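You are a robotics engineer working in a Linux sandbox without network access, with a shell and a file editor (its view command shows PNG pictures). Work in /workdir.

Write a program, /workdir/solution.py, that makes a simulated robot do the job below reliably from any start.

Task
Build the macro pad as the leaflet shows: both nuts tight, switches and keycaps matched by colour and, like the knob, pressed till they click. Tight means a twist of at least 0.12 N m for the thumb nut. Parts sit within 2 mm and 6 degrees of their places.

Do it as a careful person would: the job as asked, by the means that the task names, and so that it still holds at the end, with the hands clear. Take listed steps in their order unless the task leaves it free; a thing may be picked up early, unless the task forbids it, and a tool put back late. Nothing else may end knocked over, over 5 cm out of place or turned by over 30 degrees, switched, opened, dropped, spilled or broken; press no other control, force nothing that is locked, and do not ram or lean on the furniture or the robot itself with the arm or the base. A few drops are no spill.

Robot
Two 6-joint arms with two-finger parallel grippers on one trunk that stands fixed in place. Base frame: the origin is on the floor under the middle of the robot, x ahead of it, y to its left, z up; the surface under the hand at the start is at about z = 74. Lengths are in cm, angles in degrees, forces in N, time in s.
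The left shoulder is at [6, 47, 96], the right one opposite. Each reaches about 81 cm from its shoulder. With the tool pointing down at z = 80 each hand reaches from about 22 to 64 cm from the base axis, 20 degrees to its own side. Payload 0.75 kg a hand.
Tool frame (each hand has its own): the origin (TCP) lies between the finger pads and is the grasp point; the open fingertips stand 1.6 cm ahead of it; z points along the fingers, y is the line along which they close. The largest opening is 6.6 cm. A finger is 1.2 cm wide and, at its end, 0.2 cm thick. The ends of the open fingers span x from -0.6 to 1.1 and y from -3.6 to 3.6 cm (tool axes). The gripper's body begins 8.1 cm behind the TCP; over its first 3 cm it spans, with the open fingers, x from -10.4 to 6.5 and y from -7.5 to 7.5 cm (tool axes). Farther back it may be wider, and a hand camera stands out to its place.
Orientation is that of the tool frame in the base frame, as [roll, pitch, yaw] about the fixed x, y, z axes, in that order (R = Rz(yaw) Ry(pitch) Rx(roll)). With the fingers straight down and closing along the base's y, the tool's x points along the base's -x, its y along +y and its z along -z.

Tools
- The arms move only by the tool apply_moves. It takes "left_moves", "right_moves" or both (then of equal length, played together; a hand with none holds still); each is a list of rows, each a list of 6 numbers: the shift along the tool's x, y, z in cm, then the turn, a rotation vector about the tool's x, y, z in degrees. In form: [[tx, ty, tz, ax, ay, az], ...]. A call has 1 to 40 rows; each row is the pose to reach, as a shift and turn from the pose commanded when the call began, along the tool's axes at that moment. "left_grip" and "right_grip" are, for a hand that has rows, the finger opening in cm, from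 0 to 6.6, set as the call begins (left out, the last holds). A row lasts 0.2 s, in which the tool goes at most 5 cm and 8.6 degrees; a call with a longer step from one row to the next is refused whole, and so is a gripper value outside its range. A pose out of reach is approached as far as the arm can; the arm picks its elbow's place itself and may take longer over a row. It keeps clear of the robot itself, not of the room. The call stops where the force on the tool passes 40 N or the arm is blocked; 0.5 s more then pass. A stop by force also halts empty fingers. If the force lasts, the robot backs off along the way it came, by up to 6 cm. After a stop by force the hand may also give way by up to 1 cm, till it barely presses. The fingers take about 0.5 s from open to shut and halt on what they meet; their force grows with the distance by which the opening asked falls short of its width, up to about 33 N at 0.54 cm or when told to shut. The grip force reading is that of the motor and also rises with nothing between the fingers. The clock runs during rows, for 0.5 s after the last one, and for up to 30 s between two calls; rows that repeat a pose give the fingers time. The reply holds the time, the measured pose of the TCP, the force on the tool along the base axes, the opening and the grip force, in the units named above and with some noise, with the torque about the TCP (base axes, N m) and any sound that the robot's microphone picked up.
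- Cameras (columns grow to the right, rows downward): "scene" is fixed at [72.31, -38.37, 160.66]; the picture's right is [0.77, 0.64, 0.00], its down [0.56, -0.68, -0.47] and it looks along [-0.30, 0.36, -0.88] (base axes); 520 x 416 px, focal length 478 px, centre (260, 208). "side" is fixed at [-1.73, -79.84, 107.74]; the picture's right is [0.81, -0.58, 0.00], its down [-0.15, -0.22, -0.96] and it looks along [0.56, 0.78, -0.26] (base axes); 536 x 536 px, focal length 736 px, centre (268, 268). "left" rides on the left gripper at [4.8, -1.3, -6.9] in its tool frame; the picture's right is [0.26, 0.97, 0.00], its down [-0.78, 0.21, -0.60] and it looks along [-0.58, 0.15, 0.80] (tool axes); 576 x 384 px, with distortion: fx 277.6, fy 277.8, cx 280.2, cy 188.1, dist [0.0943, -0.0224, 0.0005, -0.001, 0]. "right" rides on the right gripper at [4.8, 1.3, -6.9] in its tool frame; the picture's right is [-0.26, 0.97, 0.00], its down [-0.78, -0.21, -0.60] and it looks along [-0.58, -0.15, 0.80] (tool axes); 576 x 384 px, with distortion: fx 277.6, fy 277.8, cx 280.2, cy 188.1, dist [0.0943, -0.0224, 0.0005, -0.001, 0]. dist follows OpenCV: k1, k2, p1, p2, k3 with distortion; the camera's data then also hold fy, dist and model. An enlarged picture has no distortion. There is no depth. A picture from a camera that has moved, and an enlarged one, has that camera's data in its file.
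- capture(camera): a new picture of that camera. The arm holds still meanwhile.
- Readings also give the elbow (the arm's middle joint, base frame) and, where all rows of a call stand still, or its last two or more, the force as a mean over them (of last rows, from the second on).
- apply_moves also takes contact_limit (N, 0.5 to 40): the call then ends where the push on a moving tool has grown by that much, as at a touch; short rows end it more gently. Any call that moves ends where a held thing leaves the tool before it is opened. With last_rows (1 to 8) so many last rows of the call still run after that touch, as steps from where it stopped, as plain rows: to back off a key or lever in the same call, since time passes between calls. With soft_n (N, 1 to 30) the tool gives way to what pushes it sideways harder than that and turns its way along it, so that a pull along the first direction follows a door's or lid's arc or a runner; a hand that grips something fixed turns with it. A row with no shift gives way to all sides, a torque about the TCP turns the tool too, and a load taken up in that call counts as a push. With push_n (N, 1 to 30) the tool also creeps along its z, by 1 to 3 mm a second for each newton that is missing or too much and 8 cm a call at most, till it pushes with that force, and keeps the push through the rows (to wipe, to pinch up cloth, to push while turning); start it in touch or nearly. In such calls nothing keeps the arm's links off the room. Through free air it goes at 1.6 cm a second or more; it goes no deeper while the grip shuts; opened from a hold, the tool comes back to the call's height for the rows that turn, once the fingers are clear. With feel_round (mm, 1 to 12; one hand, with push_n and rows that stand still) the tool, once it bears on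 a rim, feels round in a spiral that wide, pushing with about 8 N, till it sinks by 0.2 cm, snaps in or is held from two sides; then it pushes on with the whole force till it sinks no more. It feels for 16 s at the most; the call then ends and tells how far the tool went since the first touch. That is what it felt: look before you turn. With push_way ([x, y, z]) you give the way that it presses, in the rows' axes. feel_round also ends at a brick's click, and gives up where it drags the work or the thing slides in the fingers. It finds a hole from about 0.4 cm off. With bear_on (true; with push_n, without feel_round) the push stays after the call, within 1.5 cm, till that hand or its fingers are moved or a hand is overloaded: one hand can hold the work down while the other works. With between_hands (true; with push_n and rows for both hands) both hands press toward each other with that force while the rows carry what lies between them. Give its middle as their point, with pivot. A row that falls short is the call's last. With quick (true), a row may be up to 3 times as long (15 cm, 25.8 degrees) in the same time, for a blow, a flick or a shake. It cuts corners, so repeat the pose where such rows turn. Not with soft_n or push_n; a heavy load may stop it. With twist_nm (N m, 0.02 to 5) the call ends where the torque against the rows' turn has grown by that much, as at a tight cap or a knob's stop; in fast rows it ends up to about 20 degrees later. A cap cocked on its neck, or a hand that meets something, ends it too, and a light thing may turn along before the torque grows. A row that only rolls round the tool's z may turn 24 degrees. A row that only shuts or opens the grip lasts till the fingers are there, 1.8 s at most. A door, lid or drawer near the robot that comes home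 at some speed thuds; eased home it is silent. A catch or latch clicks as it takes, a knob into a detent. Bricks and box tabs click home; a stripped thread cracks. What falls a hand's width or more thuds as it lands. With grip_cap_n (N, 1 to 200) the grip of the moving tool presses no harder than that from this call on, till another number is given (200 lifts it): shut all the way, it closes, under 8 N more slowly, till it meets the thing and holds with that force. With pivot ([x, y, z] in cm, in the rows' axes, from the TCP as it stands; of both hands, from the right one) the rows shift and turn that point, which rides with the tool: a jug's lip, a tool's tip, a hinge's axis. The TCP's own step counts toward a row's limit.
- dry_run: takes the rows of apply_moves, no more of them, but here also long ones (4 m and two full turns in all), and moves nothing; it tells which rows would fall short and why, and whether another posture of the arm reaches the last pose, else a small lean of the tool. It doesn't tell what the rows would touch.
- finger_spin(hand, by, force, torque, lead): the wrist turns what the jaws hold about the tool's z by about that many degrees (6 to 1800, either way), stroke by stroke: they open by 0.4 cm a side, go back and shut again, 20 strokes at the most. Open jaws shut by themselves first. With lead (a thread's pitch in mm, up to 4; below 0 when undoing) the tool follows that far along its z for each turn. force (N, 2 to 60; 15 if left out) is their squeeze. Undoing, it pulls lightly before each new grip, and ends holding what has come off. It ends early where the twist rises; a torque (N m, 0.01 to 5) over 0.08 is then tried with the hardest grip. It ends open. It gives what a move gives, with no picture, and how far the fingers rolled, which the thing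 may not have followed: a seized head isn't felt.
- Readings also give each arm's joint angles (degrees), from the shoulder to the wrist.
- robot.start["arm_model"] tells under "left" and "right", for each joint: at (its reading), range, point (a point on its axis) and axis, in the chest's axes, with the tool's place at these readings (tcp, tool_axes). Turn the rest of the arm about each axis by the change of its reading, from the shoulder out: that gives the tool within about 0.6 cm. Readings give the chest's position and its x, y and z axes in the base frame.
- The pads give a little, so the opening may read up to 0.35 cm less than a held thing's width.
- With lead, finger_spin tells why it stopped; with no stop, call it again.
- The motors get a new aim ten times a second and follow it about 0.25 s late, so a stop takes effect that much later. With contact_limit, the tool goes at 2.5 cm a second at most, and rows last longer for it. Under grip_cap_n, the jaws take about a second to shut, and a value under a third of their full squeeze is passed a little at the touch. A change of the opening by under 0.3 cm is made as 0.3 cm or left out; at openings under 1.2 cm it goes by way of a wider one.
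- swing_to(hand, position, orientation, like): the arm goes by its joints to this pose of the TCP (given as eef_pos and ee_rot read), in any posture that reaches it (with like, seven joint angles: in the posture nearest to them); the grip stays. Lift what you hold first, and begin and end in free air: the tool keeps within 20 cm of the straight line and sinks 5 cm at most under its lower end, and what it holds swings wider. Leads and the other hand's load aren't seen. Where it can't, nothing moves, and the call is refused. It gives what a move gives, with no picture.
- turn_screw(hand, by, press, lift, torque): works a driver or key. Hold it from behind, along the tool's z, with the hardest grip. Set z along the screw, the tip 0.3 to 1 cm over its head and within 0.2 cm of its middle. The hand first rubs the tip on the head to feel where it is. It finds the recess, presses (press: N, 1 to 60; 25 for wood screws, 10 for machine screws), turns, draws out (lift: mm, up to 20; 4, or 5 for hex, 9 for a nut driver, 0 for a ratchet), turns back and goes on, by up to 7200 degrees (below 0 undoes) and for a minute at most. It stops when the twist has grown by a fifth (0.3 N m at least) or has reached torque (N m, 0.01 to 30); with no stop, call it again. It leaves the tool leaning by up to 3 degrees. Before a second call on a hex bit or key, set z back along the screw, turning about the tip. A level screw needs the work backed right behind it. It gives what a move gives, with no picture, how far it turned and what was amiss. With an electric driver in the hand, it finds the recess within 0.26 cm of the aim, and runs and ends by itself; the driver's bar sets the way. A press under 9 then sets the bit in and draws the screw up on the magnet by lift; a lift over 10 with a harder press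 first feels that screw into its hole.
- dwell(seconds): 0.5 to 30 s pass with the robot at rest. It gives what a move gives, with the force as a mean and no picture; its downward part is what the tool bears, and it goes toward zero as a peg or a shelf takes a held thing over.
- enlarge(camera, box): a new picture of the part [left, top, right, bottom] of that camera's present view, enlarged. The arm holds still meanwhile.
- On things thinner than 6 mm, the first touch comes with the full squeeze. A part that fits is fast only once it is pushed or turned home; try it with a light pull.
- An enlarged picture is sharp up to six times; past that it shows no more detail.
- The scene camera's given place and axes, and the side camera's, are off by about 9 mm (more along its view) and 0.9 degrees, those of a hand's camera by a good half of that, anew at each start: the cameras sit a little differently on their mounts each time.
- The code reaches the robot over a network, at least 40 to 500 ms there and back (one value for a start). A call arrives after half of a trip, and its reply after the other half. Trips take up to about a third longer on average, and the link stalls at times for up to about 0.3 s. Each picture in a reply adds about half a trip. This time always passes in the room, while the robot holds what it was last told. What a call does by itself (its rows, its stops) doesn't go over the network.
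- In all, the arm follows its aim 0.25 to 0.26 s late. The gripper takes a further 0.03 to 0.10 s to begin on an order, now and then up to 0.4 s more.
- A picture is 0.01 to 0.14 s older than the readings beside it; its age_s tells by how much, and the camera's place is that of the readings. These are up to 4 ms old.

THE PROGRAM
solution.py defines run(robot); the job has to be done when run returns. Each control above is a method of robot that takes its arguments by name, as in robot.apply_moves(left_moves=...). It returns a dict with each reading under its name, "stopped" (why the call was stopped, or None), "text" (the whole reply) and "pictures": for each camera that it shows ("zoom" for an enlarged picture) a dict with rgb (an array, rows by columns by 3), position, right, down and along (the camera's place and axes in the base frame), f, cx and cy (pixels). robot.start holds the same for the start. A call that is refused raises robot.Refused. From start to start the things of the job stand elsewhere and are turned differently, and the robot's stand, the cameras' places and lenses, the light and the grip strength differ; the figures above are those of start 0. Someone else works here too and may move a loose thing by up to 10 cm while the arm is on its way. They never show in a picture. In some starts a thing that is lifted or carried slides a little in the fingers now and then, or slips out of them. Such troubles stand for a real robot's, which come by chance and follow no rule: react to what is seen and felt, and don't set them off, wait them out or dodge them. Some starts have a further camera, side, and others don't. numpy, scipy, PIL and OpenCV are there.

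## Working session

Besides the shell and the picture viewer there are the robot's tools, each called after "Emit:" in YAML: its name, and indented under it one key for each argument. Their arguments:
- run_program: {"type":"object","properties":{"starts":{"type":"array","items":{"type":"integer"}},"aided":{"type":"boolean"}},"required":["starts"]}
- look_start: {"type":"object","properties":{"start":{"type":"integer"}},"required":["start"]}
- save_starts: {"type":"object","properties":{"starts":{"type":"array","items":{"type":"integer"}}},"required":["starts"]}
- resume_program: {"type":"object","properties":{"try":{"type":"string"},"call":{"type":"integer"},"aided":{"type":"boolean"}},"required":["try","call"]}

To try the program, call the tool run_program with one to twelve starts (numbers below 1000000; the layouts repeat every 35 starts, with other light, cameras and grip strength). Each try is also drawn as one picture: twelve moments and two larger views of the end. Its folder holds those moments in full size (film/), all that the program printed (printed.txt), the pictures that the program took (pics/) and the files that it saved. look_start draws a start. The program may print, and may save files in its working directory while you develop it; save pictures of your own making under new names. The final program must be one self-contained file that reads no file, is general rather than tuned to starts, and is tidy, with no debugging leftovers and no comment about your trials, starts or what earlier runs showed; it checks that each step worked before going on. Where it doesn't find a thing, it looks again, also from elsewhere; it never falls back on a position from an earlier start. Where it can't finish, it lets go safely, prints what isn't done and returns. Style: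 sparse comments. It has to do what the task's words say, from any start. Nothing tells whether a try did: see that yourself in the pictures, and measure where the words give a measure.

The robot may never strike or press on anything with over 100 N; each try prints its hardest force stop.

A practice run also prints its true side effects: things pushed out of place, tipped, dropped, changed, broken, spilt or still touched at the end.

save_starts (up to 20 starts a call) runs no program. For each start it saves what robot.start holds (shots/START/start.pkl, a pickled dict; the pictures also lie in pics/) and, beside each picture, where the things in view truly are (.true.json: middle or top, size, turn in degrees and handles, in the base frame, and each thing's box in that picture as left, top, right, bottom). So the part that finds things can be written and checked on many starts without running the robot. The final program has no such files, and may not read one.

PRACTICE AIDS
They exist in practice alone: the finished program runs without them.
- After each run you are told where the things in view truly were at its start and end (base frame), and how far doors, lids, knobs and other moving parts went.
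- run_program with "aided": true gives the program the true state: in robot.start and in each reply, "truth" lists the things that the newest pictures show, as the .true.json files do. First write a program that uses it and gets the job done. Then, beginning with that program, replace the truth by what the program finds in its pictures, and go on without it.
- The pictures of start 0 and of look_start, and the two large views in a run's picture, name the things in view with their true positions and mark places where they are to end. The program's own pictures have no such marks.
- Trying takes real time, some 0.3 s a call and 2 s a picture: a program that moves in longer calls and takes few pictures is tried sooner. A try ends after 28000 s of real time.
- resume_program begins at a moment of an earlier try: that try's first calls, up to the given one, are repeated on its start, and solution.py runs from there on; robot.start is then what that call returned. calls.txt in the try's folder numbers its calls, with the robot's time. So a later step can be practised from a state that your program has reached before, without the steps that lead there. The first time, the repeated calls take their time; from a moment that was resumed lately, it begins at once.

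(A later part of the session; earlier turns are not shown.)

```bash
cd /workdir && cat src/b_shapes.py src/c_fit.py
```

```text
# ---------------------------------------------------------------- shapes of the parts

class Shape:
    """Edges with the normals of their two faces, and convex solids that hide what is behind."""

    def __init__(self):
        self.edges, self.solids, self.arrays = [], [], None
        self.points = np.zeros((0, 3))

    def table(self):
        if self.arrays is None:
            self.arrays = [np.array(column) for column in zip(*self.edges)]
        return self.arrays

    def line(self, a, b, n1=UP, n2=UP, sharp=True):
        self.edges.append((np.array(a, float), np.array(b, float), n1, n2, sharp))

    def paint(self, ring):
        for a, b in zip(ring, np.roll(ring, -1, 0)):
            self.line(a, b)
        return self

    def solid(self, *rings):
        planes = ConvexHull(np.vstack(rings)).equations
        self.solids.append(np.unique(planes.round(5), axis=0))
        self.points = np.vstack([self.points, *rings])
        return self

    def body(self, *rings, convex=True, foot=True):
        """A body through rings that run anticlockwise, from the bottom up."""
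        sides = [unit(np.cross(np.roll(lo + hi, -1, 0) - lo - hi, hi - lo)) for lo, hi in zip(rings, rings[1:])]
        faces = [np.tile(-UP, (len(rings[0]), 1)), *sides, np.tile(UP, (len(rings[0]), 1))]
        for k, ring in enumerate(rings):
            for i, (a, b) in enumerate(zip(ring, np.roll(ring, -1, 0))):
                if k or foot:
                    self.line(a, b, faces[k][i], faces[k + 1][i], faces[k][i] @ faces[k + 1][i] < 0.95)
                if k < len(sides):
                    self.line(a, rings[k + 1][i], sides[k][i - 1], sides[k][i], sides[k][i - 1] @ sides[k][i] < 0.8)
        return self.solid(*rings) if convex else self

    def joined(self, other, pose, own=True, new=True):
        """Both shapes as one, with the edges of this one, of the new one, or both."""
        shape, R = Shape(), pose[:3, :3]
        edges = [(apply(pose, a), apply(pose, b), R @ n1, R @ n2, sharp) for a, b, n1, n2, sharp in other.edges]
        shape.edges = self.edges * own + edges * new
        shape.solids = self.solids + [planes @ inv(pose) for planes in other.solids]
        shape.points = np.vstack([self.points, apply(pose, other.points)])
        return shape

    def distance(self, points):
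        return np.min([(points @ planes[:, :3].T + planes[:, 3]).max(-1) for planes in self.solids], 0)


def polygon(corners, z):
    return np.array([(x, y, z) for x, y in corners], float)


def oblong(x0, x1, y0, y1, z):
    return polygon([(x0, y0), (x1, y0), (x1, y1), (x0, y1)], z)


def square(half, z, at=(0, 0), cut=0.0):
    h, c = half, half - cut
    corners = [(-c, -h), (c, -h), (h, -c), (h, c), (c, h), (-c, h), (-h, c), (-h, -c)]
    return polygon(corners if cut else corners[::2], z) + (*at, 0)


def circle(radius, z, at=(0, 0), sides=24):
    angles = np.linspace(0, 2 * np.pi, sides, endpoint=False)
    return polygon(zip(at[0] + radius * np.cos(angles), at[1] + radius * np.sin(angles)), z)


SEATS = {'red': (-3.9, 1.6), 'orange': (-1.3, 1.6), 'yellow': (1.3, 1.6), 'green': (-3.9, -1.6),
         'blue': (-1.3, -1.6), 'purple': (1.3, -1.6), 'pink': (3.9, -1.6)}
ENCODER, STUDS = (3.9, 1.6), ((-6.4, 0.0), (6.4, 0.0))
FLOOR, RIM, DECK, STUD_TOP = 1.2, 1.8, 2.3, 3.3
PAD_X, TIP_Z = 0.36, 1.665


def case_shape():
    long, wide, x, y, notch, usb = 7.8, 3.3, 5.36, 2.66, 1.51, (-4.07, -2.95)
    shape = Shape().body(oblong(-long, long, -wide, wide, 0.2), oblong(-long, long, -wide, wide, 0.79))
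    shape.solid(oblong(-long, long, -wide, wide, 0.2), oblong(-long, long, -wide, wide, FLOOR))
    for wall in ([(-long, -wide), (-notch, -wide), (-notch, -y), (-x, -y), (-x, y), (usb[0], y), (usb[0], wide), (-long, wide)],
                 [(usb[1], y), (-notch, y), (-notch, wide), (usb[1], wide)],
                 [(long, wide), (notch, wide), (notch, y), (x, y), (x, -y), (notch, -y), (notch, -wide), (long, -wide)]):
        shape.body(polygon(wall, FLOOR), polygon(wall, RIM), convex=False)
    for block in ((-long, -x, -wide, wide), (x, long, -wide, wide), (-long, -notch, -wide, -y), (notch, long, -wide, -y),
                  (notch, long, y, wide), (usb[1], -notch, y, wide), (-long, usb[0], y, wide)):
        shape.solid(oblong(*block, 0.2), oblong(*block, RIM))
    for x0, x1, side in ((-notch, notch, wide), (-notch, notch, -wide), (*usb, wide)):
        shape.line((x0, side, FLOOR), (x1, side, FLOOR))
    for at in STUDS:
        shape.body(circle(0.25, RIM, at, 12), circle(0.25, 3.18, at, 12), circle(0.15, STUD_TOP, at, 12))
    return shape


def encoder_shape():
    shape = Shape().body(square(0.66, 0.5, ENCODER), square(0.66, 1.17, ENCODER))
    return shape.body(circle(0.3, 1.17, ENCODER, 16), circle(0.3, 2.45, ENCODER, 16), circle(0.22, 2.57, ENCODER, 16))


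def board_shape():
    shape = encoder_shape().body(oblong(-5.3, 5.3, -2.6, 2.6, 0.03), oblong(-5.3, 5.3, -2.6, 2.6, 0.5))
    for x, y in SEATS.values():
        for dx, dy in ((0.4, 0), (0, 0.4), (-0.4, 0), (0, -0.4)):
            shape.paint(circle(0.135, 0.5, (x + dx, y + dy), 8))
    return shape.body(oblong(-3.94, -3.12, 2.6, 3.06, 0.06), oblong(-3.94, -3.12, 2.6, 3.06, 0.28))


def plate_shape():
    shape = Shape().body(oblong(-7.4, 7.4, -2.9, 2.9, 0.015), oblong(-7.4, 7.4, -2.9, 2.9, 0.5))
    for at in SEATS.values():
        shape.paint(square(1.09, 0.5, at))
    for at in STUDS:
        shape.paint(circle(0.288, 0.5, at, 12))
    return shape.paint(square(0.82, 0.5, ENCODER))


def switch_shape():
    shape = Shape().body(square(0.695, 0.08), square(0.695, 0.47)).body(square(0.78, 0.47), square(0.78, 0.59))
    shape.body(square(0.757, 0.59, cut=0.085), square(0.757, 0.85, cut=0.085), square(0.59, 1.15, cut=0.085))
    a, t = 0.2, 0.065
    cross = [(a, -t), (a, t), (t, t), (t, a), (-t, a), (-t, t), (-a, t), (-a, -t), (-t, -t), (-t, -a), (t, -a), (t, -t)]
    shape.body(polygon(cross, 1.15), polygon(cross, 1.5), convex=False, foot=False)
    shape.solid(oblong(-a, a, -t, t, 1.15), oblong(-a, a, -t, t, 1.5)).solid(oblong(-t, t, -a, a, 1.15), oblong(-t, t, -a, a, 1.5))
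    return shape.paint(square(0.341, 1.155))


def cap_shape():
    return Shape().body(square(0.9, 0.04, cut=0.077), square(0.9, 0.47, cut=0.077), square(0.707, 1.15, cut=0.072))


def nut_shape():
    shape = Shape().body(circle(0.89, 0.05), circle(0.89, 0.925), circle(0.844, 1.0))
    return shape.paint(circle(0.289, 1.0, sides=12))


def knob_shape():
    shape = Shape().body(circle(0.96, 0.06), circle(0.96, 1.39))
    return shape.body(circle(0.937, 1.39), circle(0.937, 1.59), circle(0.86, 1.68), foot=False)


def finger_shape(opening, extra=0.0):
    shape, grow = Shape(), np.array([-extra, extra])
    for side in (1, -1):
        root, tip = (sorted(side * (opening / 2 + grow + y)) for y in ((0.551, 2.781), (-0.004, 0.175)))
        shape.body(oblong(*grow + (-2.158, 1.997), *root, -4.1), oblong(*grow + (-0.132, 0.862), *tip, TIP_Z + extra))
    shape.edges = [(*edge[:4], False) for edge in shape.edges if max(edge[0][2], edge[1][2]) > 0]
    return shape


SHAPES = {'case': case_shape(), 'board': board_shape(), 'plate': plate_shape(), 'switch': switch_shape(),
          'cap': cap_shape(), 'nut': nut_shape(), 'knob': knob_shape(), 'encoder': encoder_shape(),
          'tray': Shape().solid(oblong(-6.5, 6.5, -12.2, 12.2, 0), oblong(-6.5, 6.5, -12.2, 12.2, 1.3))}


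# ---------------------------------------------------------------- fitting shapes to pictures

class Picture:
    def __init__(self, data):
        self.rgb = np.ascontiguousarray(data['rgb'])
        self.f, self.c = data['f'], np.array([data['cx'], data['cy']]) - 0.5
        self.size = np.array(self.rgb.shape[1::-1])
        smooth = cv2.GaussianBlur(self.rgb.astype(np.float32) / 255, (0, 0), 0.7)
        self.lab = cv2.cvtColor(smooth, cv2.COLOR_RGB2Lab)
        self.blockers, self.maps = [], {}

    def project(self, points):
        return self.f * points[..., :2] / np.maximum(points[..., 2:], 0.1) + self.c

    def ray(self, pixel):
        pixel = np.asarray(pixel, float)
        return np.concatenate([(pixel - self.c) / self.f, np.ones(pixel.shape[:-1] + (1,))], -1)

    def inside(self, pixels, margin=0):
        return np.all((pixels >= margin) & (pixels <= self.size - 1 - margin), -1)

    def read(self, pixels, image=None):
        maps = np.asarray(pixels, np.float32).reshape(len(pixels), -1, 2)
        values = cv2.remap(self.lab if image is None else image, maps, None, cv2.INTER_LINEAR,
                           borderMode=cv2.BORDER_REPLICATE)
        return values.reshape(np.shape(pixels)[:-1] + values.shape[2:])


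def hidden(points, blockers, slack=0.03):
    """Which points (camera frame) lie behind one of the (shape, pose) pairs."""
    out = np.zeros(len(points), bool)
    for shape, pose in blockers:
        back = inv(pose)
        eye, rays = back[:3, 3], points @ back[:3, :3].T
        for planes in shape.solids:
            room = -(planes[:, :3] @ eye + planes[:, 3] + slack)
            rate = rays @ planes[:, :3].T
            hit = room / np.where(np.abs(rate) < 1e-9, 1e-9, rate)
            enter = np.where(rate < 0, hit, 0).max(1)
            leave = np.where(rate >= 0, hit, 1).min(1)
            out |= enter < np.minimum(leave, 1)
    return out


def outline(pic, shape, pose, spacing=5.0, blockers=()):
    """Sample points on the edges that the picture should show, with their edge's number."""
    a, b, n1, n2, sharp = shape.table()
    eye = inv(pose)[:3, 3]
    sight = unit(eye - (a + b) / 2)
    f1, f2 = (n1 * sight).sum(1), (n2 * sight).sum(1)
    shown = np.flatnonzero((np.maximum(f1, f2) > np.where(sharp, 0.08, 0)) & (sharp | (f1 * f2 <= 0)))
    length = np.linalg.norm(pic.project(apply(pose, a[shown])) - pic.project(apply(pose, b[shown])), axis=1)
    total = np.cumsum(np.minimum(length, 3000))
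    marks = np.arange(spacing / 2, total[-1] if len(total) else 0, spacing)
    slot = np.searchsorted(total, marks)
    edge = shown[slot]
    share = (total[slot] - marks) / np.minimum(length, 3000)[slot]
    points = a[edge] + (b - a)[edge] * share[:, None]
    seen = apply(pose, points)
    keep = pic.inside(pic.project(seen), 3) & (seen[:, 2] > 1)
    keep[keep] = ~hidden(seen[keep], [(shape, pose), *pic.blockers, *blockers])
    return points[keep], unit(b - a)[edge[keep]], edge[keep]


def across(pic, pose, points, tangents):
    pixels = pic.project(apply(pose, points))
    along = unit(pic.project(apply(pose, points + 0.01 * tangents)) - pixels)
    return pixels, along, np.c_[-along[:, 1], along[:, 0]]


def find_edges(pic, pixels, along, normal, reach, count=3):
    """The strongest colour steps across each sample: their offsets and strengths."""
    stride = max(1.0, reach / 14)
    offsets = np.arange(-np.ceil(reach / stride) - 2, np.ceil(reach / stride) + 3) * stride
    grid = (pixels[:, None, None] + offsets[None, :, None, None] * normal[:, None, None]
            + np.array([-2.0, 0, 2.0])[None, None, :, None] * along[:, None, None])
    profile = pic.read(grid).mean(2) * (0.8, 1, 1)
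    slope = np.linalg.norm(profile[:, 2:] - profile[:, :-2], axis=2)
    left, mid, right = slope[:, :-2], slope[:, 1:-1], slope[:, 2:]
    peak = np.where((mid >= left) & (mid > right), mid, 0)
    fine = offsets[2:-2] + stride * np.clip(0.5 * (left - right) / np.minimum(left + right - 2 * mid, -1e-6), -0.5, 0.5)
    best = np.argsort(-peak, 1)[:, :count]
    return np.take_along_axis(fine, best, 1), np.take_along_axis(peak, best, 1)


class Fit:
    def __init__(self, pose, info=None, score=0.0, count=0):
        self.pose, self.info, self.score, self.count = pose, info, score, count

    def turned(self, angle):
        both = np.kron(np.eye(2), turn((0, 0, angle)))
        return Fit(self.pose @ flat(0, 0, 0, angle), both.T @ self.info @ both, self.score, self.count)


def fit(pic, shape, pose, spread, reach=0.3, blockers=(), prior=None, spacing=5.0):
    """Refine a pose (camera frame). Spread: how far it may lie from the prior, in its own axes."""
    prior = pose if prior is None else prior
    stiff = np.diag(1 / np.asarray(spread, float) ** 2)
    scale = pic.f / norm(pose[:3, 3])
    last = max(2.5, 0.035 * scale)
    span = max(reach * scale, last)
    for span in np.geomspace(span, last, 2 + int(np.log(span / last) / 0.45)):
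        points, tangents, _ = outline(pic, shape, pose, spacing, blockers)
        if len(points) < 12:
            return Fit(pose)
        pixels, along, normal = across(pic, pose, points, tangents)
        offset, strength = find_edges(pic, pixels, along, normal, span)
        trust = strength ** 2 / (strength ** 2 + 9.0) * (strength / (strength.max(1, keepdims=True) + 1e-6)) ** 0.5
        target = (pixels * normal).sum(1)[:, None] + offset
        for width in np.array([0.6, 0.45, 0.35, 0.3]) * span:
            seen = apply(pose, points)
            miss = target - (pic.project(seen) * normal).sum(1)[:, None]
            weight = trust * np.exp(-0.5 * (miss / width) ** 2)
            weight = weight / (weight.sum(1, keepdims=True) + 0.15)
            pull = pic.f / seen[:, 2:] * np.c_[normal, -(normal * seen[:, :2]).sum(1) / seen[:, 2]] @ pose[:3, :3]
            J = np.c_[pull, np.radians(np.cross(points, pull))]
            noise = (2.0 * width) ** 2 * max(1.0, len(points) / 150)
            info = (J * weight.sum(1)[:, None]).T @ J / noise
            push = J.T @ (weight * miss).sum(1) / noise + stiff @ gap(pose, prior)
            pose = pose @ step(np.linalg.solve(info + stiff, push))
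    match = (trust * np.exp(-0.5 * (miss / (0.5 * last)) ** 2)).max(1)
    return Fit(pose, info, float(match.mean()), len(points))


def edge_maps(pic, shrink):
    """Edge strength across each of eight directions, saturated and widened."""
    small = cv2.resize(pic.lab, None, fx=1 / shrink, fy=1 / shrink, interpolation=cv2.INTER_AREA) * np.float32((0.8, 1, 1))
    gx, gy = (cv2.Sobel(small, cv2.CV_32F, *d, scale=0.25) for d in ((1, 0), (0, 1)))
    xx, xy, yy = (gx * gx).sum(2), (gx * gy).sum(2), (gy * gy).sum(2)
    maps = []
    for angle in np.arange(8) * np.pi / 8:
        power = xx * np.cos(angle) ** 2 + xy * np.sin(2 * angle) + yy * np.sin(angle) ** 2
        share = (power / (xx + yy + 1e-6)) ** 3
        maps.append(cv2.GaussianBlur((share * power / (power + 30)).astype(np.float32), (0, 0), 0.8))
    return np.array(maps)


def search(pic, shape, poses, radius, spread, grain=0.1, tries=3, blockers=()):
    """Slide the outlines of the poses over the picture; refine the best places. Best fit first."""
    scale = pic.f / norm(poses[0][:3, 3])
    shrink = max(1.0, round(2 * grain * scale) / 2)
    n = int(np.ceil(radius * scale / shrink))
    if shrink not in pic.maps:
        pic.maps[shrink] = edge_maps(pic, shrink)
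    maps = np.pad(pic.maps[shrink], ((0, 0), (n + 1, n + 1), (n + 1, n + 1)))
    windows = np.lib.stride_tricks.sliding_window_view(maps, (2 * n + 1, 2 * n + 1), (1, 2))
    peaks = []
    for pose in poses:
        points, tangents, _ = outline(pic, shape, pose, 2.5 * shrink, blockers)
        if len(points) < 12:
            continue
        pixels, _, normal = across(pic, pose, points, tangents)
        u, v = np.round((pixels + 0.5) / shrink + 0.5).astype(int).T
        way = np.round(np.arctan2(normal[:, 1], normal[:, 0]) * 8 / np.pi).astype(int) % 8
        score = windows[way, v, u].mean(0)
        rows, columns = np.nonzero(score >= cv2.dilate(score, np.ones((5, 5))))
        for k in np.argsort(-score[rows, columns])[:tries]:
            sight = pic.ray(pic.project(pose[:3, 3]) + shrink * (np.array([columns[k], rows[k]]) - n))
            peaks.append((score[rows[k], columns[k]], len(points), frame(unit(sight) * norm(pose[:3, 3]), pose)))
    usual = np.median([peak[1] for peak in peaks] or [1])
    peaks.sort(key=lambda peak: -peak[0] * min(1, peak[1] / usual))
    fits = [fit(pic, shape, pose, spread, 2.5 * grain, blockers) for _, _, pose in peaks[:tries]]
    return sorted(fits, key=lambda f: -f.score) or [Fit(poses[0])]
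```

```bash
cd /workdir && cat src/e_world.py src/f_move.py src/i_tow.py
```

```text
# ---------------------------------------------------------------- where things are, and how the arms err

RESTING, PROPPED = np.array([5, 5, 0.03, 0.2, 0.2, 60]), np.array([5, 5, 2, 15, 15, 60])
ERRORS = np.r_[[2.5] * 6, [0.5] * 3, [0.5] * 3, [0.5] * 3]
ROUND = ('nut', 'knob')
LARGE = ('case', 'board', 'plate')


class Thing:
    def __init__(self, kind, pose, colour=None, spread=RESTING):
        self.kind, self.pose, self.colour = kind, pose, colour
        self.rest, self.spread, self.shape, self.score = pose, spread, SHAPES[kind], 0.0

    def __str__(self):
        return f'{self.colour} {self.kind}' if self.colour else self.kind

    @property
    def place(self):
        return self.pose[:3, 3]

    @property
    def spot(self):
        return planar(self.place)

    @property
    def half(self):
        return -self.shape.points[:, :2].min(0)

    @property
    def top(self):
        return apply(self.pose, self.shape.points)[:, 2].max()

    def margin(self, spots):
        return margin(spots, self.spot, np.exp(1j * np.radians(yaw_of(self.pose))), self.half)

    def rim(self):
        ring = oblong(*self.half[[0, 0, 1, 1]] * (-1, 1, -1, 1), 0)
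        count = int(self.half.max()) + 1
        return planar(apply(self.pose, np.linspace(ring, np.roll(ring, 1, 0), count, endpoint=False))).ravel()


class View(Picture):
    """An enlarged picture of a hand camera, of the given width in cm about a point."""

    def __init__(self, arm, point=None, width=None, box=None):
        if box is None:
            lens = arm.lens
            x, y, z = apply(inv(arm.tool() @ arm.mount()), point)
            square_radius = min((x * x + y * y) / z ** 2, 2)
            bulge = 1 + lens['dist'][0] * square_radius + lens['dist'][1] * square_radius ** 2
            whole = np.array(lens['rgb'].shape[1::-1])
            size = whole * np.clip(lens['f'] * width / z / whole[0], 1 / 6, 1)
            centre = lens['f'] * bulge * np.array([x, y]) / z + (lens['cx'], lens['cy'])
            corner = np.clip(centre - size / 2, 0, whole - size)
            box = np.r_[corner, corner + size]
        super().__init__(arm.call('enlarge', camera=arm.hand, box=[int(v) for v in box])['pictures']['zoom'])
        self.arm, self.q, self.opening = arm, arm.joints(), float(arm.reading('width'))
        self.blockers = [(finger_shape(self.opening, 0.06), inv(arm.mount()))]

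    def camera(self):
        return self.arm.tool(self.q) @ self.arm.mount()

    def local(self, pose):
        return inv(self.camera()) @ pose

    def ground(self, pixel, height=TABLE):
        camera = self.camera()
        ray = self.ray(pixel) @ camera[:3, :3].T
        return camera[:3, 3] + ray * (height - camera[2, 3]) / np.minimum(ray[..., 2:], -0.05)


class World:
    """Fits the arms' errors and the things' poses to all sightings at once."""

    def __init__(self, arms):
        self.arms, self.sightings = arms, []

    def note(self, view, thing, found):
        """A thing of None stands for the fingers of the hand that took the view."""
        noise = np.diag(np.square([0.025, 0.025, 0.025, 0.1, 0.1, 0.1]))
        sight = found.pose[:3, 3] @ found.pose[:3, :3]
        small = thing is not None and thing.kind not in LARGE
        noise[:3, :3] += np.outer(sight, sight) * (0.012 if small else 0.003) ** 2
        if small:
            noise[3:, 3:] += np.diag(np.square([1, 1, 500 if thing.kind in ROUND else 0.5]))
        weight = np.linalg.solve(np.eye(6) + found.info @ noise, found.info)
        self.sightings.append((view.arm, view.q, thing, found.pose, weight))

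    def move(self, thing, pose):
        """The thing is at a new pose; its earlier sightings stay with a copy."""
        former = copy.copy(thing)
        self.sightings = [(*s[:2], former, *s[3:]) if s[2] is thing else s for s in self.sightings]
        thing.pose = thing.rest = pose if thing.spread is PROPPED else flat(*pose[:2, 3], thing.rest[2, 3], yaw_of(pose))

    def update(self, view, thing, found):
        """Add a sighting. If it does not agree with the earlier ones, the thing has moved."""
        self.note(view, thing, found)
        self.adjust()
        miss = gap(view.local(thing.pose), found.pose)
        if miss @ self.sightings[-1][4] @ miss > 25:
            self.sightings.pop()
            self.move(thing, view.camera() @ found.pose)
            self.note(view, thing, found)
            self.adjust(3)

    def adjust(self, rounds=2):
        things = list({id(s[2]): s[2] for s in self.sightings if s[2] is not None}.values())
        slots = {id(thing): 30 + 6 * k for k, thing in enumerate(things)}
        stiff = 1 / np.concatenate([ERRORS, ERRORS, *(thing.spread for thing in things)]) ** 2
        for _ in range(rounds):
            H = np.diag(stiff)
            push = stiff * np.concatenate([-arm.errors for arm in self.arms] + [gap(t.pose, t.rest) for t in things])
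            for arm, q, thing, seen, weight in self.sightings:
                J, columns = np.zeros((6, 15)), 15 * self.arms.index(arm) + np.arange(15)
                due = inv(arm.mount())
                if thing is not None:
                    frames = arm.chain(q + arm.bend(q))
                    due = due @ inv(frames[-1]) @ thing.pose
                    J[:, :6] = -arm.rates(frames, thing.pose)
                    J[:, 6:9] = J[:, :6] @ loads(q)
                    J, columns = np.c_[J, np.eye(6)], np.r_[columns, slots[id(thing)] + np.arange(6)]
                back = due[:3, :3].T
                J[:3, 9:12] = J[3:, 12:15] = -back
                J[:3, 12:15] = -back @ np.radians(np.cross(np.eye(3), due[:3, 3])).T
                miss = gap(due, seen)
                weight = weight / (1 + miss @ weight @ miss / 25) ** 0.75
                H[np.ix_(columns, columns)] += J.T @ weight @ J
                push[columns] += J.T @ weight @ miss
            change = np.linalg.solve(H, push)
            for k, arm in enumerate(self.arms):
                arm.errors = arm.errors + change[15 * k:15 * k + 15]
            for thing in things:
                thing.pose = thing.pose @ step(change[slots[id(thing)]:][:6])


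# ---------------------------------------------------------------- moving about

BODY = np.array([(x, y, -7.5) for x in (-2.8, 2.8) for y in (-7.6, 0, 7.6)]
                + [(x, y, z) for x, z in ((-12.2, -11), (-10.8, -8), (5.5, -6.5), (6.5, -8.1)) for y in (-2.5, 2.5)])
STAND_X, STAND_Z = 17.0, 84.0
LEAFLET_SLOPE, LEAFLET_TOP = 0.42, 103.0


def finger_points(opening):
    return np.array([(PAD_X - 0.07 * h + x * (0.5 + 0.28 * h), side * (opening / 2 + y * (0.18 + 0.45 * h)), TIP_Z - h)
                     for side in (-1, 1) for h in (0, 0.6, 1.2, 2.2, 4) for x in (-1, 0, 1) for y in (0, 1)])


class Mover:
    def __init__(self, robot):
        self.state = dict(robot.start)
        self.arms = self.builder, self.helper = Arm(robot, self.state, 'left'), Arm(robot, self.state, 'right')
        self.world = World(self.arms)
        self.loose, self.hints = [], []
        self.pad = self.tray = self.held = self.holder = self.missing = None
        self.leaflet, self.stage, self.nuts = 56.0, 0, [None, None]

    def things(self):
        return self.loose + [self.pad] * (self.pad is not None)

    def overreach(self, pose):
        """How far the hand's body would stand in the leaflet."""
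        x, _, z = apply(pose, BODY).T
        return (x + 1 - self.leaflet - LEAFLET_SLOPE * (z - TABLE) - 3 * np.maximum(z - LEAFLET_TOP, 0)).max()

    def usable(self, arm, pose):
        q = arm.solve(pose)
        if q is None or q[2] < 36 or abs(q[5]) > 160 or self.overreach(pose) > 0:
            return False
        x, _, z = apply(pose, BODY).T
        return not np.any((x < STAND_X) & (z < STAND_Z)) and z.min() > TABLE + 1.5

    def room(self, pose, opening, but=None):
        """The least distance between the hand and the things."""
        points = apply(pose, np.r_[finger_points(opening), BODY])
        near = [t for t in self.things() if t is not but and t.margin(planar(points)).min() < 1.5]
        return min([t.shape.distance(apply(inv(t.pose), points)).min() for t in near] + [1.5])

    def level(self, poses):
        """The height of the TCP at which the hand and its load pass over everything along these poses."""
        points = np.r_[finger_points(6.6 * (self.held is None))[::5], BODY]
        if self.held is not None:
            points = np.r_[points, apply(self.held.grasp, oblong(*self.held.half[[0, 0, 1, 1]] * (-1, 1, -1, 1), 0))]
        points = np.array([apply(pose, points) - (0, 0, pose[2, 3]) for pose in poses])
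        skyline = np.full(points.shape[:2], TABLE + (1.7 if self.held else 4.0))
        for thing in self.things():
            skyline = np.maximum(skyline, thing.top * (thing.margin(planar(points)) < 3))
        return (skyline + 1.1 - points[..., 2]).max()

    def travel(self, arm, goal, grip=None):
        """Up, across and down to a pose, with the other arm out of the way."""
        for other in self.arms:
            if other is not arm and not other.parked:
                self.park(other)
        arm.parked = False
        self.cross(arm, goal, grip)

    def park(self, arm):
        self.cross(arm, downward((26, np.sign(arm.shoulder[1]) * 40, 98)))
        arm.parked = True

    def cross(self, arm, goal, grip=None):
        start, first, last = arm.tool(), arm.joints(), arm.solve(goal)
        if last is None:
            raise Trouble(f'the {arm.hand} hand cannot reach {goal[:3, 3].round(1)}')
        level = self.level([arm.tool(q) for q in np.linspace(first, last, 30)])
        rise, sink = (max(level - pose[2, 3], 0) for pose in (start, goal))
        up = arm.line(start, lifted(start, rise)) if rise > 0.3 else [first]
        down = arm.line(lifted(goal, sink), goal) if sink > 0.3 else [last]
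        marks = [arm.tool(q) for q in np.linspace(up[-1], down[0], 9)]
        hops = np.array([gap(a, b) for a, b in zip(marks, marks[1:])])
        need = 8 * max(np.linalg.norm(hops[:, :3], axis=1).max() / 3, np.linalg.norm(hops[:, 3:], axis=1).max() / 6)
        allowed, across = max(self.overreach(marks[0]), self.overreach(marks[-1]), 0), []
        for share in easing(need):
            q = up[-1] + (down[0] - up[-1]) * share
            pose = arm.tool(q)
            pose[2, 3] = marks[0][2, 3] + (marks[-1][2, 3] - marks[0][2, 3]) * share
            pose[0, 3] -= max(self.overreach(pose) - allowed, 0)
            mended = arm.solve(pose)
            across.append(q if mended is None else mended)
        self.check(arm.follow(up + across + down, grip=grip))

    def check(self, reply):
        if reply['stopped']:
            raise Trouble(reply['stopped'])

    def view_from_above(self, arm, point, distance, yaw=0.0, **framing):
        """A view as steep as the arm can manage; None if it cannot get one."""
        for slant in range(12, 60, 4):
            pose = arm.vantage(point, distance, yaw, slant)
            if self.usable(arm, pose):
                self.travel(arm, pose, None if self.held else 6.6)
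                return View(arm, point, **framing)
        return None


# ---------------------------------------------------------------- bringing the case within reach

WHEELBASE, STRIDE = 13.2, 1.5
HEADINGS = np.exp(2j * np.pi * np.arange(16) / 16)
LANDMARKS = planar([*SEATS.values(), ENCODER, *STUDS])


def tow_paths(centre, axis, steps=14):
    """The case trails a stud like a trailer: its centre, axis and that stud by start, stud, heading and step."""
    end = np.array([-1, 1])[:, None]
    forward = axis[:, None, None] * end * np.ones(len(HEADINGS))
    hitch, track = centre[:, None, None] + STUDS[1][0] * forward, []
    for _ in range(steps):
        hitch = hitch + STRIDE * HEADINGS
        forward = forward * np.exp(1j * STRIDE / WHEELBASE * (HEADINGS / forward).imag)
        track.append((hitch - STUDS[1][0] * forward, forward * end, hitch))
    return np.moveaxis(track, 0, -1)


class Tower(Handler):
    def shortfall(self, centre, axis):
        """How far the seats of a case so placed lie outside the builder's working area."""
        spots = np.asarray(centre)[..., None] + np.asarray(axis)[..., None] * LANDMARKS
        return np.max([self.builder.reach(spots) - REACH, 24 - spots.real, spots.real - self.leaflet + 8], (0, -1))

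    def tow_plans(self):
        """First legs of the cheapest tows in one or two legs: the stud, its course, and the case's poses."""
        things, half = [self.tray, *self.loose], self.pad.half
        tolls = np.array([1000] + [{'plate': 1000, 'board': 25}.get(t.kind, 6) for t in self.loose])
        rims = [t.rim() if t.kind in (*LARGE, 'tray') else np.array([t.spot]) for t in things]
        start = np.array([self.pad.spot]), np.exp(1j * np.radians([yaw_of(self.pad.pose)]))
        needs = [min(margin(rim, *start, half).min() - 0.3, 1.2 if len(rim) > 1 else 2.3) for rim in rims]

        def leg(centre, axis, swept):
            centre, axis, hitch = tow_paths(centre, axis)
            hit = np.stack([margin(rim, centre[..., None], axis[..., None], half).min(-1) < need
                            for rim, need in zip(rims, needs)], -1)
            swept = np.logical_or.accumulate(hit, 3) | swept[:, None, None, None]
            nose = centre.real + half[0] * np.abs(axis.real) + half[1] * np.abs(axis.imag)
            reach = np.min([np.maximum.accumulate(arm.reach(hitch), -1) for arm in self.arms], 0)
            pushed = np.maximum(-(HEADINGS[:, None] / (hitch - centre)).real * STUDS[1][0] - 0.4, 0)
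            strain = 0.35 + 2 * pushed + 100 * (np.diff(nose, prepend=nose[..., :1]) > 0) * (nose > self.leaflet - 1)
            return centre, axis, hitch, swept, 4 + np.cumsum(strain + 100 * (reach > 69) + 100 * (hitch.real < 23), -1)

        def total(centre, axis, swept, cost):
            return cost + swept @ tolls + 15 * np.maximum(self.shortfall(centre, axis) + 0.5, 0)

        centre, axis, hitch, swept, cost = (a[0] for a in leg(*start, np.zeros((1, len(things)), bool)))
        best = total(centre, axis, swept, cost)
        onward = (cost + swept @ tolls < best.min()) & (np.arange(cost.shape[-1]) % 2 == 1)
        last = leg(centre[onward], axis[onward], swept[onward])
        second = (total(*last[:2], last[3], last[4]) + cost[onward][:, None, None, None]).reshape(onward.sum(), cost.size)
        direct, slots = best.copy(), np.cumsum(onward).reshape(best.shape) - 1
        best[onward] = np.minimum(best[onward], second.min(1))
        for end, heading, k in zip(*np.unravel_index(np.argsort(best, None)[:60], best.shape)):
            track = list(zip(centre[end, heading, :k + 1], axis[end, heading, :k + 1]))
            if best[end, heading, k] < direct[end, heading, k]:
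                slot = slots[end, heading, k]
                *choice, n = np.unravel_index(second[slot].argmin(), best.shape)
                track += zip(last[0][(slot, *choice)][:n + 1], last[1][(slot, *choice)][:n + 1])
            poses = [flat(c.real, c.imag, TABLE, np.degrees(np.angle(a))) for c, a in track]
            in_way = [t for t, hit in zip(things, swept[end, heading, k]) if hit]
            if self.tray not in in_way:
                yield end, HEADINGS[heading] * STRIDE * (k + 1), poses, in_way

    def pinches(self, end, course):
        """An arm and its tool's pose, in the pad's frame, that can pinch this stud and draw it along."""
        nut = self.nuts[end] is not None
        foot = (DECK + 0.1 if self.stage > 1 else RIM + 0.1) + 0.3 * nut
        for lean, angle, arm in itertools.product((0, 15, 30, 42, 50), (0, -20, 20, -40, 40, -65, 65, -90, 90), self.arms):
            slope = np.radians(lean)
            point = apply(self.pad.pose, (*STUDS[end], foot + 0.2 + 0.5 * np.sin(slope)))
            pose = tips(point, arm.bearing(point) + angle, lean) @ frame((0, 0, 0.2 * np.sin(slope)))
            if self.room(pose, 3.0 if nut else 2.2) > 0.1 and all(
                    self.approachable(arm, frame((s.real, s.imag, 0)) @ pose) for s in course * np.linspace(0, 1, 4)):
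                return arm, inv(self.pad.pose) @ pose, 3.0 if nut else 2.2
        return None

    def sight_pad(self, view, radius=1.0, turns=(0,), blockers=()):
        """Fit the pad anew; the latest look tells best where it is for the hand in this posture."""
        held = [(self.held.shape, inv(view.arm.mount()) @ self.held.grasp)] if self.held else []
        found = self.sight(view, self.pad, radius, turns, blockers=[*held, *blockers])
        if found:
            self.world.move(self.pad, view.camera() @ found.pose)
            self.world.update(view, self.pad, found)
        return found

    def check_pad(self):
        view = self.view_from_above(self.builder, self.pad.place, 26, self.builder.bearing(self.pad.place), width=26)
        if not (view and self.sight_pad(view, 3.0, range(-16, 17, 8)) or self.seek(self.pad, 10) or self.seek(self.pad, 18)):
            raise Trouble('the case is not to be found')

    def tow(self, arm, local, opening, course, poses):
        self.travel(arm, backed(self.pad.pose @ local, 6), opening)
        before = self.pad.spot
        if not self.sight_pad(View(arm, self.pad.place + RIM * UP, 22), 2.0) or abs(self.pad.spot - before) > 1.5:
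            return self.check_pad()
        self.close_in(arm, self.pad.pose @ local, False)
        arm.stay(0, 3)
        start = arm.tool()
        if arm.reading('width') > 0.2:
            arm.slide(frame((course.real, course.imag, 0)) @ start, pace=0.7, loaded=True)
            arm.play([arm.joints()])
        strides = round(abs(planar(arm.tool()[:3, 3] - start[:3, 3])) / STRIDE)
        arm.stay(opening + 0.6, 2)
        self.world.move(self.pad, [self.pad.pose, *poses][min(strides, len(poses))])
        self.check(arm.slide(backed(arm.tool(), 4)))
        self.check_pad()

    def bring_pad(self):
        """Draw the case into the builder's working area, first clearing what lies in its way."""
        for _ in range(16):
            if self.shortfall(self.pad.spot, np.exp(1j * np.radians(yaw_of(self.pad.pose)))) < 1.2:
                return
            for end, course, poses, in_way in self.tow_plans():
                pinch = self.pinches(end, course)
                if pinch:
                    break
            else:
                raise Trouble('the case cannot be drawn within reach')
            if not in_way:
                self.tow(*pinch, course, poses)
                continue
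            way = self.choose(in_way[0], shunned=[Thing('case', pose) for pose in poses])
            if self.take(in_way[0], way):
                self.put_down(way.goal)
            else:
                self.follow_hints()
        raise Trouble('the case does not come within reach')
```

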